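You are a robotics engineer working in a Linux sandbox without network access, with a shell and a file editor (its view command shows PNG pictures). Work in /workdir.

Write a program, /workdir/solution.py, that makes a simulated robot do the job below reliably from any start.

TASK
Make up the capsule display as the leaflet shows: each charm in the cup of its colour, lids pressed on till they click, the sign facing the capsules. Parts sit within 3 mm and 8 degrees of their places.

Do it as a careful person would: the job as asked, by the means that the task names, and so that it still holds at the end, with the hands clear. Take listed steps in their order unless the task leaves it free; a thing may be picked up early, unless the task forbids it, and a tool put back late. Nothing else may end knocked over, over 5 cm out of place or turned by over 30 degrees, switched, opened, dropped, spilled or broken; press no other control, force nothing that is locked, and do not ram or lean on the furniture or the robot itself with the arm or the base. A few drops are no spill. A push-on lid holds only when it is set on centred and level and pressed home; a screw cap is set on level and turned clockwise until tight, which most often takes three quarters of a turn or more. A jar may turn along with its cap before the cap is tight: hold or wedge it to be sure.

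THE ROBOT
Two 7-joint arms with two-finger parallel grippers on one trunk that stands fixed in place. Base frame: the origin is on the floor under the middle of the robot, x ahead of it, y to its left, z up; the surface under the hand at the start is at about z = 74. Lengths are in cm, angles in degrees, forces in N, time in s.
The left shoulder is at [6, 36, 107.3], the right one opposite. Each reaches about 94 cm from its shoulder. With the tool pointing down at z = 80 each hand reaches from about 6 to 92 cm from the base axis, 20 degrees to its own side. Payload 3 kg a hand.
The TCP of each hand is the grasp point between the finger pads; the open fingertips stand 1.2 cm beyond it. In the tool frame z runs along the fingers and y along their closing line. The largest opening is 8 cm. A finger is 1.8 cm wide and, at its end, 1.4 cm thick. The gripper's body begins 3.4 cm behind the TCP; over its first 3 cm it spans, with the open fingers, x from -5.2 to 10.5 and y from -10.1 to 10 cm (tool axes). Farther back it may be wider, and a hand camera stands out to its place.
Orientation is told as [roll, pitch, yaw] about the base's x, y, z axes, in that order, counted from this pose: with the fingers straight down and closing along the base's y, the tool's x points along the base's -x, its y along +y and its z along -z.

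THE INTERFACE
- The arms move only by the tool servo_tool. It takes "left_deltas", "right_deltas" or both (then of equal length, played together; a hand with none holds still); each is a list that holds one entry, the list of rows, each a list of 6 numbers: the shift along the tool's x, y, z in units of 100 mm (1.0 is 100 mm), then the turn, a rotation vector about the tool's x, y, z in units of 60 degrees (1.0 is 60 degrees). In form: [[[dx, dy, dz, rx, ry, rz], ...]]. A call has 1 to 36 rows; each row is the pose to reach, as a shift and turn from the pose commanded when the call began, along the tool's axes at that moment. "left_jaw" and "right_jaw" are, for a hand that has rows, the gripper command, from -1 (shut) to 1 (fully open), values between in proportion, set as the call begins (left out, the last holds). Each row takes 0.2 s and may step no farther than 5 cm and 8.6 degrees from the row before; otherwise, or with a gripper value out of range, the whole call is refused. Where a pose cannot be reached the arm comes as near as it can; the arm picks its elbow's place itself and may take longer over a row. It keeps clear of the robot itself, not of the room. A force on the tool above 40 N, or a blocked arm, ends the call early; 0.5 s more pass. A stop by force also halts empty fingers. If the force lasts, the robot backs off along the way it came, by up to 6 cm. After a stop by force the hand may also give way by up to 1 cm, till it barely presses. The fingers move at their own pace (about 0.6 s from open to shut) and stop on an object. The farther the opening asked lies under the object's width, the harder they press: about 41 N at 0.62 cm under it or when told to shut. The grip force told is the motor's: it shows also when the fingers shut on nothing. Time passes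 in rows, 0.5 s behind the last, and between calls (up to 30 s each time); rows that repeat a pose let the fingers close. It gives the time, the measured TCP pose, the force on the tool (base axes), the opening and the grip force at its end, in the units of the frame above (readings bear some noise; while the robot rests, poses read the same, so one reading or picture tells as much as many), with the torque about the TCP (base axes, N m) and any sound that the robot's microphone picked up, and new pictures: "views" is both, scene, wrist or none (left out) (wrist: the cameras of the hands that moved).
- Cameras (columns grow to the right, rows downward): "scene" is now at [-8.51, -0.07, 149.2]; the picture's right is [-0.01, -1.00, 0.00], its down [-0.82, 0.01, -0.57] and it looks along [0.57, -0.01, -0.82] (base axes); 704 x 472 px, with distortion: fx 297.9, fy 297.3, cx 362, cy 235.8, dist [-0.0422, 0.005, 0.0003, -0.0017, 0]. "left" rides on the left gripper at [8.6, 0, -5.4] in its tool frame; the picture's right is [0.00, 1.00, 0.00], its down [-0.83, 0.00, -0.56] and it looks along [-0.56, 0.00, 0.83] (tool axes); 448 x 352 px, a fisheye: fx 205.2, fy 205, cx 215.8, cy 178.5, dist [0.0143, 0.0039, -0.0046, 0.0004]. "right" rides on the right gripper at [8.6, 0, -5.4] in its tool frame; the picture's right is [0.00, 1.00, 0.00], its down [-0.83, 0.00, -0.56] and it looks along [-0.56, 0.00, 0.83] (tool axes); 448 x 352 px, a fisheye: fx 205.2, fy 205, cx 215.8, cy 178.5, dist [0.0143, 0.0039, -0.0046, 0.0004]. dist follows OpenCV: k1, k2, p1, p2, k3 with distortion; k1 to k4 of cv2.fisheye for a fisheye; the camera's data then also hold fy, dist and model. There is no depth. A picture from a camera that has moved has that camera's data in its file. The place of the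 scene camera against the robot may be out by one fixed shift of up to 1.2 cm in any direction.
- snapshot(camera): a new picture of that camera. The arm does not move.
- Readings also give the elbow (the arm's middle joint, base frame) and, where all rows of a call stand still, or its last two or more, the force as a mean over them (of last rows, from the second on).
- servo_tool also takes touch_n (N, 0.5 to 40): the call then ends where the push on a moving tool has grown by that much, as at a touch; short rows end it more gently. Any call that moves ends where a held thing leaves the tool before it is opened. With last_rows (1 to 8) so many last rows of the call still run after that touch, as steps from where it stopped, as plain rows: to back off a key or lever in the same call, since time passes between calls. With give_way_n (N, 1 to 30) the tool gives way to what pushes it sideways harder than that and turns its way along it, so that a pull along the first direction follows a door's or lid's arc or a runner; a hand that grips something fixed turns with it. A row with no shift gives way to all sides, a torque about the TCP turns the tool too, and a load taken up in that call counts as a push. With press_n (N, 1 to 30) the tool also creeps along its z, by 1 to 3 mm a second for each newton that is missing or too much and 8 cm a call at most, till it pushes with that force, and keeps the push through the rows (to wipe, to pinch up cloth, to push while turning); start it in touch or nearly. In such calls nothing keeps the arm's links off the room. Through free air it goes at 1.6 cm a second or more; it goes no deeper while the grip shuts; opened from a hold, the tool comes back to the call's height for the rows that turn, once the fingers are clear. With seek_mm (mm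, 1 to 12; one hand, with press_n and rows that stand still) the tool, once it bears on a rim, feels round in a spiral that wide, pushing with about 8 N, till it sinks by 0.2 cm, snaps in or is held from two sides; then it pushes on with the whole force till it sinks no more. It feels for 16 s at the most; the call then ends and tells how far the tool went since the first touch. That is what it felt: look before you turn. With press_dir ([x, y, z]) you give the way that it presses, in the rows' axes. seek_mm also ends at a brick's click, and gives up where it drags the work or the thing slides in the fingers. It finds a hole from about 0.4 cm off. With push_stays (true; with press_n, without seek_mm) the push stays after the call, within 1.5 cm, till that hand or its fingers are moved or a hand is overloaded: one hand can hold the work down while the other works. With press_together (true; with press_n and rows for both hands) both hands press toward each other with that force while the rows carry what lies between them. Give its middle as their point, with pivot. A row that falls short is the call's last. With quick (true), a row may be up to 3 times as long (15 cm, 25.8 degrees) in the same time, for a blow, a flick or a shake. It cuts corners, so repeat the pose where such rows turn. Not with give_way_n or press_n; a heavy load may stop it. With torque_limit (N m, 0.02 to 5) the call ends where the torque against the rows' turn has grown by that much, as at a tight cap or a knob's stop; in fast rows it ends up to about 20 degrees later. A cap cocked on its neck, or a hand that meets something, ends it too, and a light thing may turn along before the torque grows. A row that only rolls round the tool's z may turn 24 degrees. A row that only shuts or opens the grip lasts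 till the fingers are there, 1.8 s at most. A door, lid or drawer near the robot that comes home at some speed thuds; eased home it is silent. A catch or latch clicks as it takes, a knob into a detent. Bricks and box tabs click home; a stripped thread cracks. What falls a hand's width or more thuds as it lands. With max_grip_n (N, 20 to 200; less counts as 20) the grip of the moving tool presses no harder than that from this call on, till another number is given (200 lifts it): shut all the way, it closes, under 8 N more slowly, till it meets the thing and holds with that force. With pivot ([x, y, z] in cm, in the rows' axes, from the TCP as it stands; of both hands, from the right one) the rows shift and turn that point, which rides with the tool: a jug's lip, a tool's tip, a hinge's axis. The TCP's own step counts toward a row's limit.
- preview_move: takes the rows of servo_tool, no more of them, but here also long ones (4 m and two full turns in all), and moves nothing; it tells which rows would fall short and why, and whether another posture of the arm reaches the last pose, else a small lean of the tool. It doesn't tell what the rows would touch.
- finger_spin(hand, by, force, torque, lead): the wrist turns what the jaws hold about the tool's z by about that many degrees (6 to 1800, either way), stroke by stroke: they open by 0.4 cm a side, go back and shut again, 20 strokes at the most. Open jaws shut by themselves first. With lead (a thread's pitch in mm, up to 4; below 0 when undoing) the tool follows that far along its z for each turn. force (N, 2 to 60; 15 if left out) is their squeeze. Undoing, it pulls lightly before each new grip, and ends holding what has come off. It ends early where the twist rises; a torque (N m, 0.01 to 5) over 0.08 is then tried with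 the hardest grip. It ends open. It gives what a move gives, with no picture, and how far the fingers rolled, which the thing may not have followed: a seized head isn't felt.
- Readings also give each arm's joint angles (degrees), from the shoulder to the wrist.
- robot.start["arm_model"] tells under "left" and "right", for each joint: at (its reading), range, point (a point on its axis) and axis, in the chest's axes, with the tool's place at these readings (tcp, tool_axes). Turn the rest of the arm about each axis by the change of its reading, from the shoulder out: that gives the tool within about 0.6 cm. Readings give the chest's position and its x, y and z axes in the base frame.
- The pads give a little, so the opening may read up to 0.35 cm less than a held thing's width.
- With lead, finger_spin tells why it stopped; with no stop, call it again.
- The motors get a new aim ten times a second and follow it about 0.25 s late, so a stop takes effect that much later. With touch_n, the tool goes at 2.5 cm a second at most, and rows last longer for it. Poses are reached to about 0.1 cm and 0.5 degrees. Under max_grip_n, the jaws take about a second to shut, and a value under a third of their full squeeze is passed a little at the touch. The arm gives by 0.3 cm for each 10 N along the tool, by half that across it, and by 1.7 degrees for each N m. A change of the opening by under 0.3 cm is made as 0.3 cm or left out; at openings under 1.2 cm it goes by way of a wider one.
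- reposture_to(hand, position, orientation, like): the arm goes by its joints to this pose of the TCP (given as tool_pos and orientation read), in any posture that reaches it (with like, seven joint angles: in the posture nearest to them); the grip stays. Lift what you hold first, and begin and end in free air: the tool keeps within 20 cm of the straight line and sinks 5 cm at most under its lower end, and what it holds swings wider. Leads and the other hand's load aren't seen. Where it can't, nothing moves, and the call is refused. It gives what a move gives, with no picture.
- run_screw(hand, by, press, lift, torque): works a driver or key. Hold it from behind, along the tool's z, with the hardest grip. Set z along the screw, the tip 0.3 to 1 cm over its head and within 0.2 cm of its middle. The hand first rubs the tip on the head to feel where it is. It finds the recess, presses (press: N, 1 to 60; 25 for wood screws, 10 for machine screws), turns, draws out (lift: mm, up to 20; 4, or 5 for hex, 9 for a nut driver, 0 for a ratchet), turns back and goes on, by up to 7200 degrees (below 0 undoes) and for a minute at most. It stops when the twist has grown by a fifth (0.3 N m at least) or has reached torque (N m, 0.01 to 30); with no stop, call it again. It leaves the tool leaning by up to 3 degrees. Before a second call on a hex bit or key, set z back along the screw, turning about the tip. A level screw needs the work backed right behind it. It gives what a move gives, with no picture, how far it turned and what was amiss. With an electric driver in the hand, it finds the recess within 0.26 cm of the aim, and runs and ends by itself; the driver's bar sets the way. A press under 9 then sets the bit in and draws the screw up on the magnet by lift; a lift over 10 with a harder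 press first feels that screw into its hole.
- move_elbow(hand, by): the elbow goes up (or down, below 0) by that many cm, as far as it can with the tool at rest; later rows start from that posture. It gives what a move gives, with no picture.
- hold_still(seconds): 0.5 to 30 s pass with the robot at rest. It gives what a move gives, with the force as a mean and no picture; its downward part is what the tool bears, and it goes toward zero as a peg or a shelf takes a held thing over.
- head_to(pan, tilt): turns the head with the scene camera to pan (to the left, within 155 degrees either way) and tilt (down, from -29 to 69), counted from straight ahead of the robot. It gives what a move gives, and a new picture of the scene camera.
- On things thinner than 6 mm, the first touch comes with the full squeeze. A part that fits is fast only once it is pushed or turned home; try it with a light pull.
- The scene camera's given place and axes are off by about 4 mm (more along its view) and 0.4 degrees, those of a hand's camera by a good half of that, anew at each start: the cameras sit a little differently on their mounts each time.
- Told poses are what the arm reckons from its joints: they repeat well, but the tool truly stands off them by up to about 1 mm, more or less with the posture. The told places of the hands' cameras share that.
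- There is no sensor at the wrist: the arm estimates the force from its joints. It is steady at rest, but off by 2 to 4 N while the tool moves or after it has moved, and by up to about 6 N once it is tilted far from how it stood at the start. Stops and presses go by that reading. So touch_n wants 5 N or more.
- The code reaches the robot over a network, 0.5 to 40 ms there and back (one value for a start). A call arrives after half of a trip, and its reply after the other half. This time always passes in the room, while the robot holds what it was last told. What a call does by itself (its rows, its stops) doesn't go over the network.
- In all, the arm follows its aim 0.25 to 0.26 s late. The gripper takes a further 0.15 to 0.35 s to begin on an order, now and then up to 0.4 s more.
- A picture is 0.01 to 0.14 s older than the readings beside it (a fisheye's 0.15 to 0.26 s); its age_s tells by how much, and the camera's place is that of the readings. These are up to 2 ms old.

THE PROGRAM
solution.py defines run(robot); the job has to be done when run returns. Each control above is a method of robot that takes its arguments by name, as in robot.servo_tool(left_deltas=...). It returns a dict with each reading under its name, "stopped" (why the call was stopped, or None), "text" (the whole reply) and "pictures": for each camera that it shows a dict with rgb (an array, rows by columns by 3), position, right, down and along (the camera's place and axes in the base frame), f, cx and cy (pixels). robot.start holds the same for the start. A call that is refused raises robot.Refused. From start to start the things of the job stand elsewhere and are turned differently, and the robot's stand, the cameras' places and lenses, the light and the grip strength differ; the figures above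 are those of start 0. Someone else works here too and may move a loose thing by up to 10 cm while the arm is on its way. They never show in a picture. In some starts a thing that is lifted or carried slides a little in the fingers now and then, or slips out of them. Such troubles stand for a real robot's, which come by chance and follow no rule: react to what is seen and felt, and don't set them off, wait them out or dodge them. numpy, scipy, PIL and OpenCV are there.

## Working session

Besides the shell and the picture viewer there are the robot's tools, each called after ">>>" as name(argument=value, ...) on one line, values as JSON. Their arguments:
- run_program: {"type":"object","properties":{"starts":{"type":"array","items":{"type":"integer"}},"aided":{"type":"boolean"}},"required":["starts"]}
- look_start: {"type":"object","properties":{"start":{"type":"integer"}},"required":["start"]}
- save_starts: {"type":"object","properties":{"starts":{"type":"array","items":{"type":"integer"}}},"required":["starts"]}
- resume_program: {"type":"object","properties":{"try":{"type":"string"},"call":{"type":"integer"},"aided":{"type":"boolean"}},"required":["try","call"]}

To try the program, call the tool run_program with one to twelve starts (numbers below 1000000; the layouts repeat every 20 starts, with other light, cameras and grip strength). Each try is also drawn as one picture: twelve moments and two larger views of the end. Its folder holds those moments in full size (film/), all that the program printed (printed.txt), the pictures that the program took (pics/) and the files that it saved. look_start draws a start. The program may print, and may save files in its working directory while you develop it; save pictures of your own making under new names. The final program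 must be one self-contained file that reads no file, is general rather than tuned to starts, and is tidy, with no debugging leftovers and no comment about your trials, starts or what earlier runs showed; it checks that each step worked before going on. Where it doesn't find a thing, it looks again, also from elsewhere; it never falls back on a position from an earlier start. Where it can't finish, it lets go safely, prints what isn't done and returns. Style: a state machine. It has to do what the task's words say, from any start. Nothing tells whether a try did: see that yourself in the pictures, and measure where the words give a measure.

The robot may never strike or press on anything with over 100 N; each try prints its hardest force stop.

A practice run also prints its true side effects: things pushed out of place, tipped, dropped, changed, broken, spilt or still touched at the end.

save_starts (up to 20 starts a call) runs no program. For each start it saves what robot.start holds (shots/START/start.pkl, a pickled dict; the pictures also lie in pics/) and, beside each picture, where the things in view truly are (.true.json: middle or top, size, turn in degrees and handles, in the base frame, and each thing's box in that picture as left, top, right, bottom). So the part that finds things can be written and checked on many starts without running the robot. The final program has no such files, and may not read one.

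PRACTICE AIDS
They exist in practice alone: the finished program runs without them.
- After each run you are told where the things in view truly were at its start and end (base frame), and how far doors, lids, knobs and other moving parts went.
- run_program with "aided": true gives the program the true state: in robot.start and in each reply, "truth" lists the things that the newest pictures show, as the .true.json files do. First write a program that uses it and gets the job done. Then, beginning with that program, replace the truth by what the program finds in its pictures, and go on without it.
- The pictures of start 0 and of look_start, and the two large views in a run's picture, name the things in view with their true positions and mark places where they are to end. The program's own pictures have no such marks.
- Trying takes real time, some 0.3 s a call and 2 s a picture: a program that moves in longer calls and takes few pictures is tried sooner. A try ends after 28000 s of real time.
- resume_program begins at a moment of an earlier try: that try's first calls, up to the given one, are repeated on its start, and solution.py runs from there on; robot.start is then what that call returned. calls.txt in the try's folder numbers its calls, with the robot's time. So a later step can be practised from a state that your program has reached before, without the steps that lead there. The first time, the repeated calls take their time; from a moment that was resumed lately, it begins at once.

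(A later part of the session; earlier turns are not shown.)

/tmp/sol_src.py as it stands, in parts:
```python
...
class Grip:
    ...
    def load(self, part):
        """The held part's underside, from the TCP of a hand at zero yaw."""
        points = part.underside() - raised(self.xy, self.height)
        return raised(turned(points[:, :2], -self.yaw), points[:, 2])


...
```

```bash
cd /workdir && python3 - <<'E'
import json,glob,numpy as np,cv2,os
d='runs/052_start86826/pics'
f=sorted(glob.glob(d+'/*_right.png')+glob.glob(d+'/*_left.png'))
print(open(f[-1].replace('.png','.json')).read()[:900])
P=np.array([67.7,-20.3,78.0])
out=[]
for p in f:
    j=json.load(open(p.replace('.png','.json')))
    try:
        c=np.array(j['position']);R=np.array([j['right'],j['down'],j['along']])
    except Exception as e:
        print(p,e);continue
    v=R@(P-c)
    ang=np.degrees(np.arctan2(np.hypot(v[0],v[1]),v[2]))
    if ang<45 and np.linalg.norm(v)<25: print(os.path.basename(p),round(ang),round(np.linalg.norm(v),1),np.round(c,1))
E
grep -n -i click runs/052_start86826/calls.txt | head -20; tail -5 runs/052_start86826/calls.txt
```

```text
{"position": [67.98, -8.85, 95.23], "right": [1.0, 0.0005, 0.0004], "down": [0.0002, -0.8283, 0.5603], "along": [0.0006, -0.5603, -0.8283], "f": 205.2, "cx": 215.8, "cy": 178.5, "fy": 205.0, "dist": [0.0143, 0.0039, -0.0046, 0.0004], "model": "fisheye", "age_s": 0.198}
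009_left.png 38 14.2 [ 62.7 -18.1  91.1]
013_left.png 29 13.7 [ 69.1 -16.2  91. ]
019_right.png 19 20.1 [ 61.9 -19.   97.2]
027_right.png 30 13.4 [ 68.6 -17.7  91.1]
065_right.png 13 12.0 [ 59.4 -23.3  86.1]
074_right.png 29 12.6 [ 66.6 -20.7  90.6]
079_right.png 41 22.9 [ 47.7 -12.4  86. ]
089_right.png 29 17.0 [60.6 -7.1 86. ]
098_right.png 4 13.2 [ 65.9 -12.7  88.6]
128_right.png 38 23.0 [59.5 -0.4 86. ]
137_right.png 27 18.0 [64.3 -6.2 88.6]
162_left.png 36 23.8 [63.2  0.6 88.4]
177_right.png 11 11.9 [ 69.  -28.6  86.4]
186_right.png 30 10.5 [ 67.6 -21.1  88.5]
192_right.png 28 10.6 [ 67.4 -21.4  88.5]
199_right.png 29 10.5 [ 67.3 -21.2  88.4]
206_right.png 29 10.6 [ 67.4 -21.2  88.6]
212_right.png 29 10.6 [ 67.4 -21.2  88.5]
219_right.png 29 10.6 [ 67.3 -21.2  88.6]
252_right.png 28 17.1 [60.1 -7.6 86.4]
261_right.png 26 13.1 [ 65.3 -13.2  88.8]
267_right.png 29 12.8 [ 65.3 -13.4  88.5]
295_right.png 35 23.8 [63.5  1.5 86.6]
303_right.png 20 18.1 [64.8 -5.9 88.6]
310_right.png 20 18.1 [64.9 -5.8 88.6]
316_right.png 20 18.1 [64.8 -5.9 88.5]
356_right.png 22 24.1 [ 47.6 -21.2  91.2]
358_right.png 41 21.5 [ 47.8 -20.7  86. ]
366_right.png 11 12.4 [ 61.9 -13.6  86.7]
374_right.png 29 12.6 [ 67.6 -19.3  90.6]
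382_right.png 29 12.5 [ 67.5 -19.3  90.5]
390_right.png 30 12.6 [ 67.4 -19.4  90.6]
403_right.png 27 17.3 [60.6 -7.1 86.7]
411_right.png 5 13.1 [ 65.9 -12.7  88.5]
418_right.png 5 13.0 [ 65.9 -12.7  88.4]
431_right.png 36 23.2 [59.5 -0.4 86.8]
439_right.png 27 18.0 [64.4 -6.1 88.5]
446_right.png 27 17.9 [64.4 -6.1 88.4]
468_right.png 36 23.8 [63.2  0.6 88.5]
479_right.png 36 23.8 [63.1  0.6 88.5]
508_right.png 1 20.7 [68.  -8.8 95.2]
456 871.9 s servo_tool
457 879.1 s servo_tool
458 879.2 s snapshot
459 884.0 s servo_tool
460 885.7 s reposture_to
```

View /workdir/runs/052_start86826/film.png

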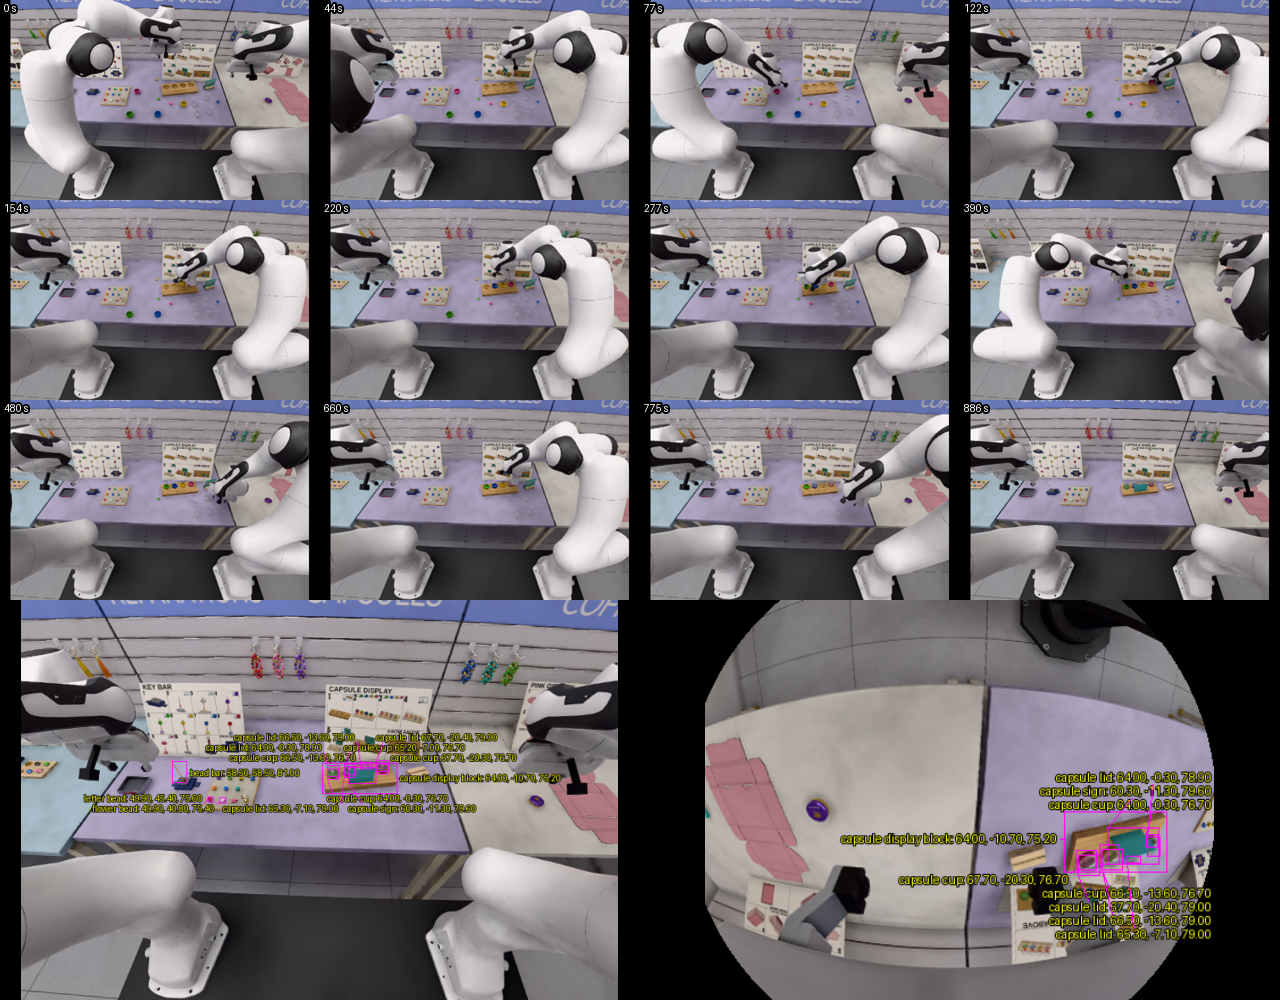

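```bash
cd /workdir && python3 - <<'E'
import json,numpy as np,cv2
d='runs/052_start86826/pics/'
P=np.array([67.7,-20.3,77.0])
t=[]
for n in ['219_right','374_right','382_right','390_right']:
    j=json.load(open(d+n+'.json'));im=cv2.imread(d+n+'.png')
    c=np.array(j['position']);R=np.array([j['right'],j['down'],j['along']])
    K=np.array([[j['f'],0,j['cx']],[0,j['fy'],j['cy']],[0,0,1.]])
    g=np.linspace(-3,3,360);X,Y=np.meshgrid(g,g)
    W=np.stack([P[0]-Y,P[1]-X,np.full_like(X,P[2])],-1).reshape(-1,3)
    v=(W-c)@R.T
    uv=cv2.fisheye.projectPoints(v.reshape(-1,1,3),np.zeros(3),np.zeros(3),K,np.array(j['dist']))[0].reshape(360,360,2).astype('f4')
    o=cv2.remap(im,uv[...,0],uv[...,1],cv2.INTER_CUBIC)
    cv2.putText(o,n,(5,20),0,.6,(255,255,255),2);t.append(o)
cv2.imwrite('v/heart86826.png',np.hstack(t))
E
```

```text
(no output)
```

View /workdir/v/heart86826.png

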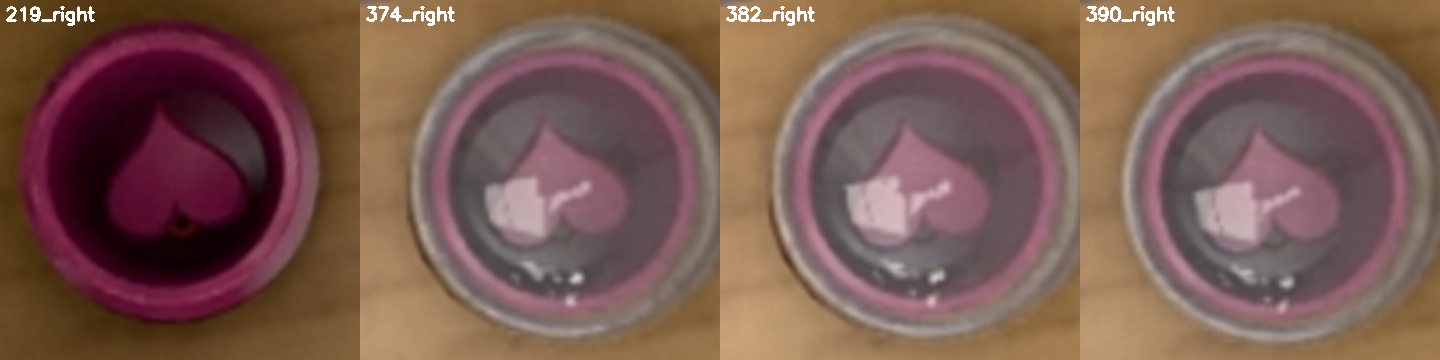

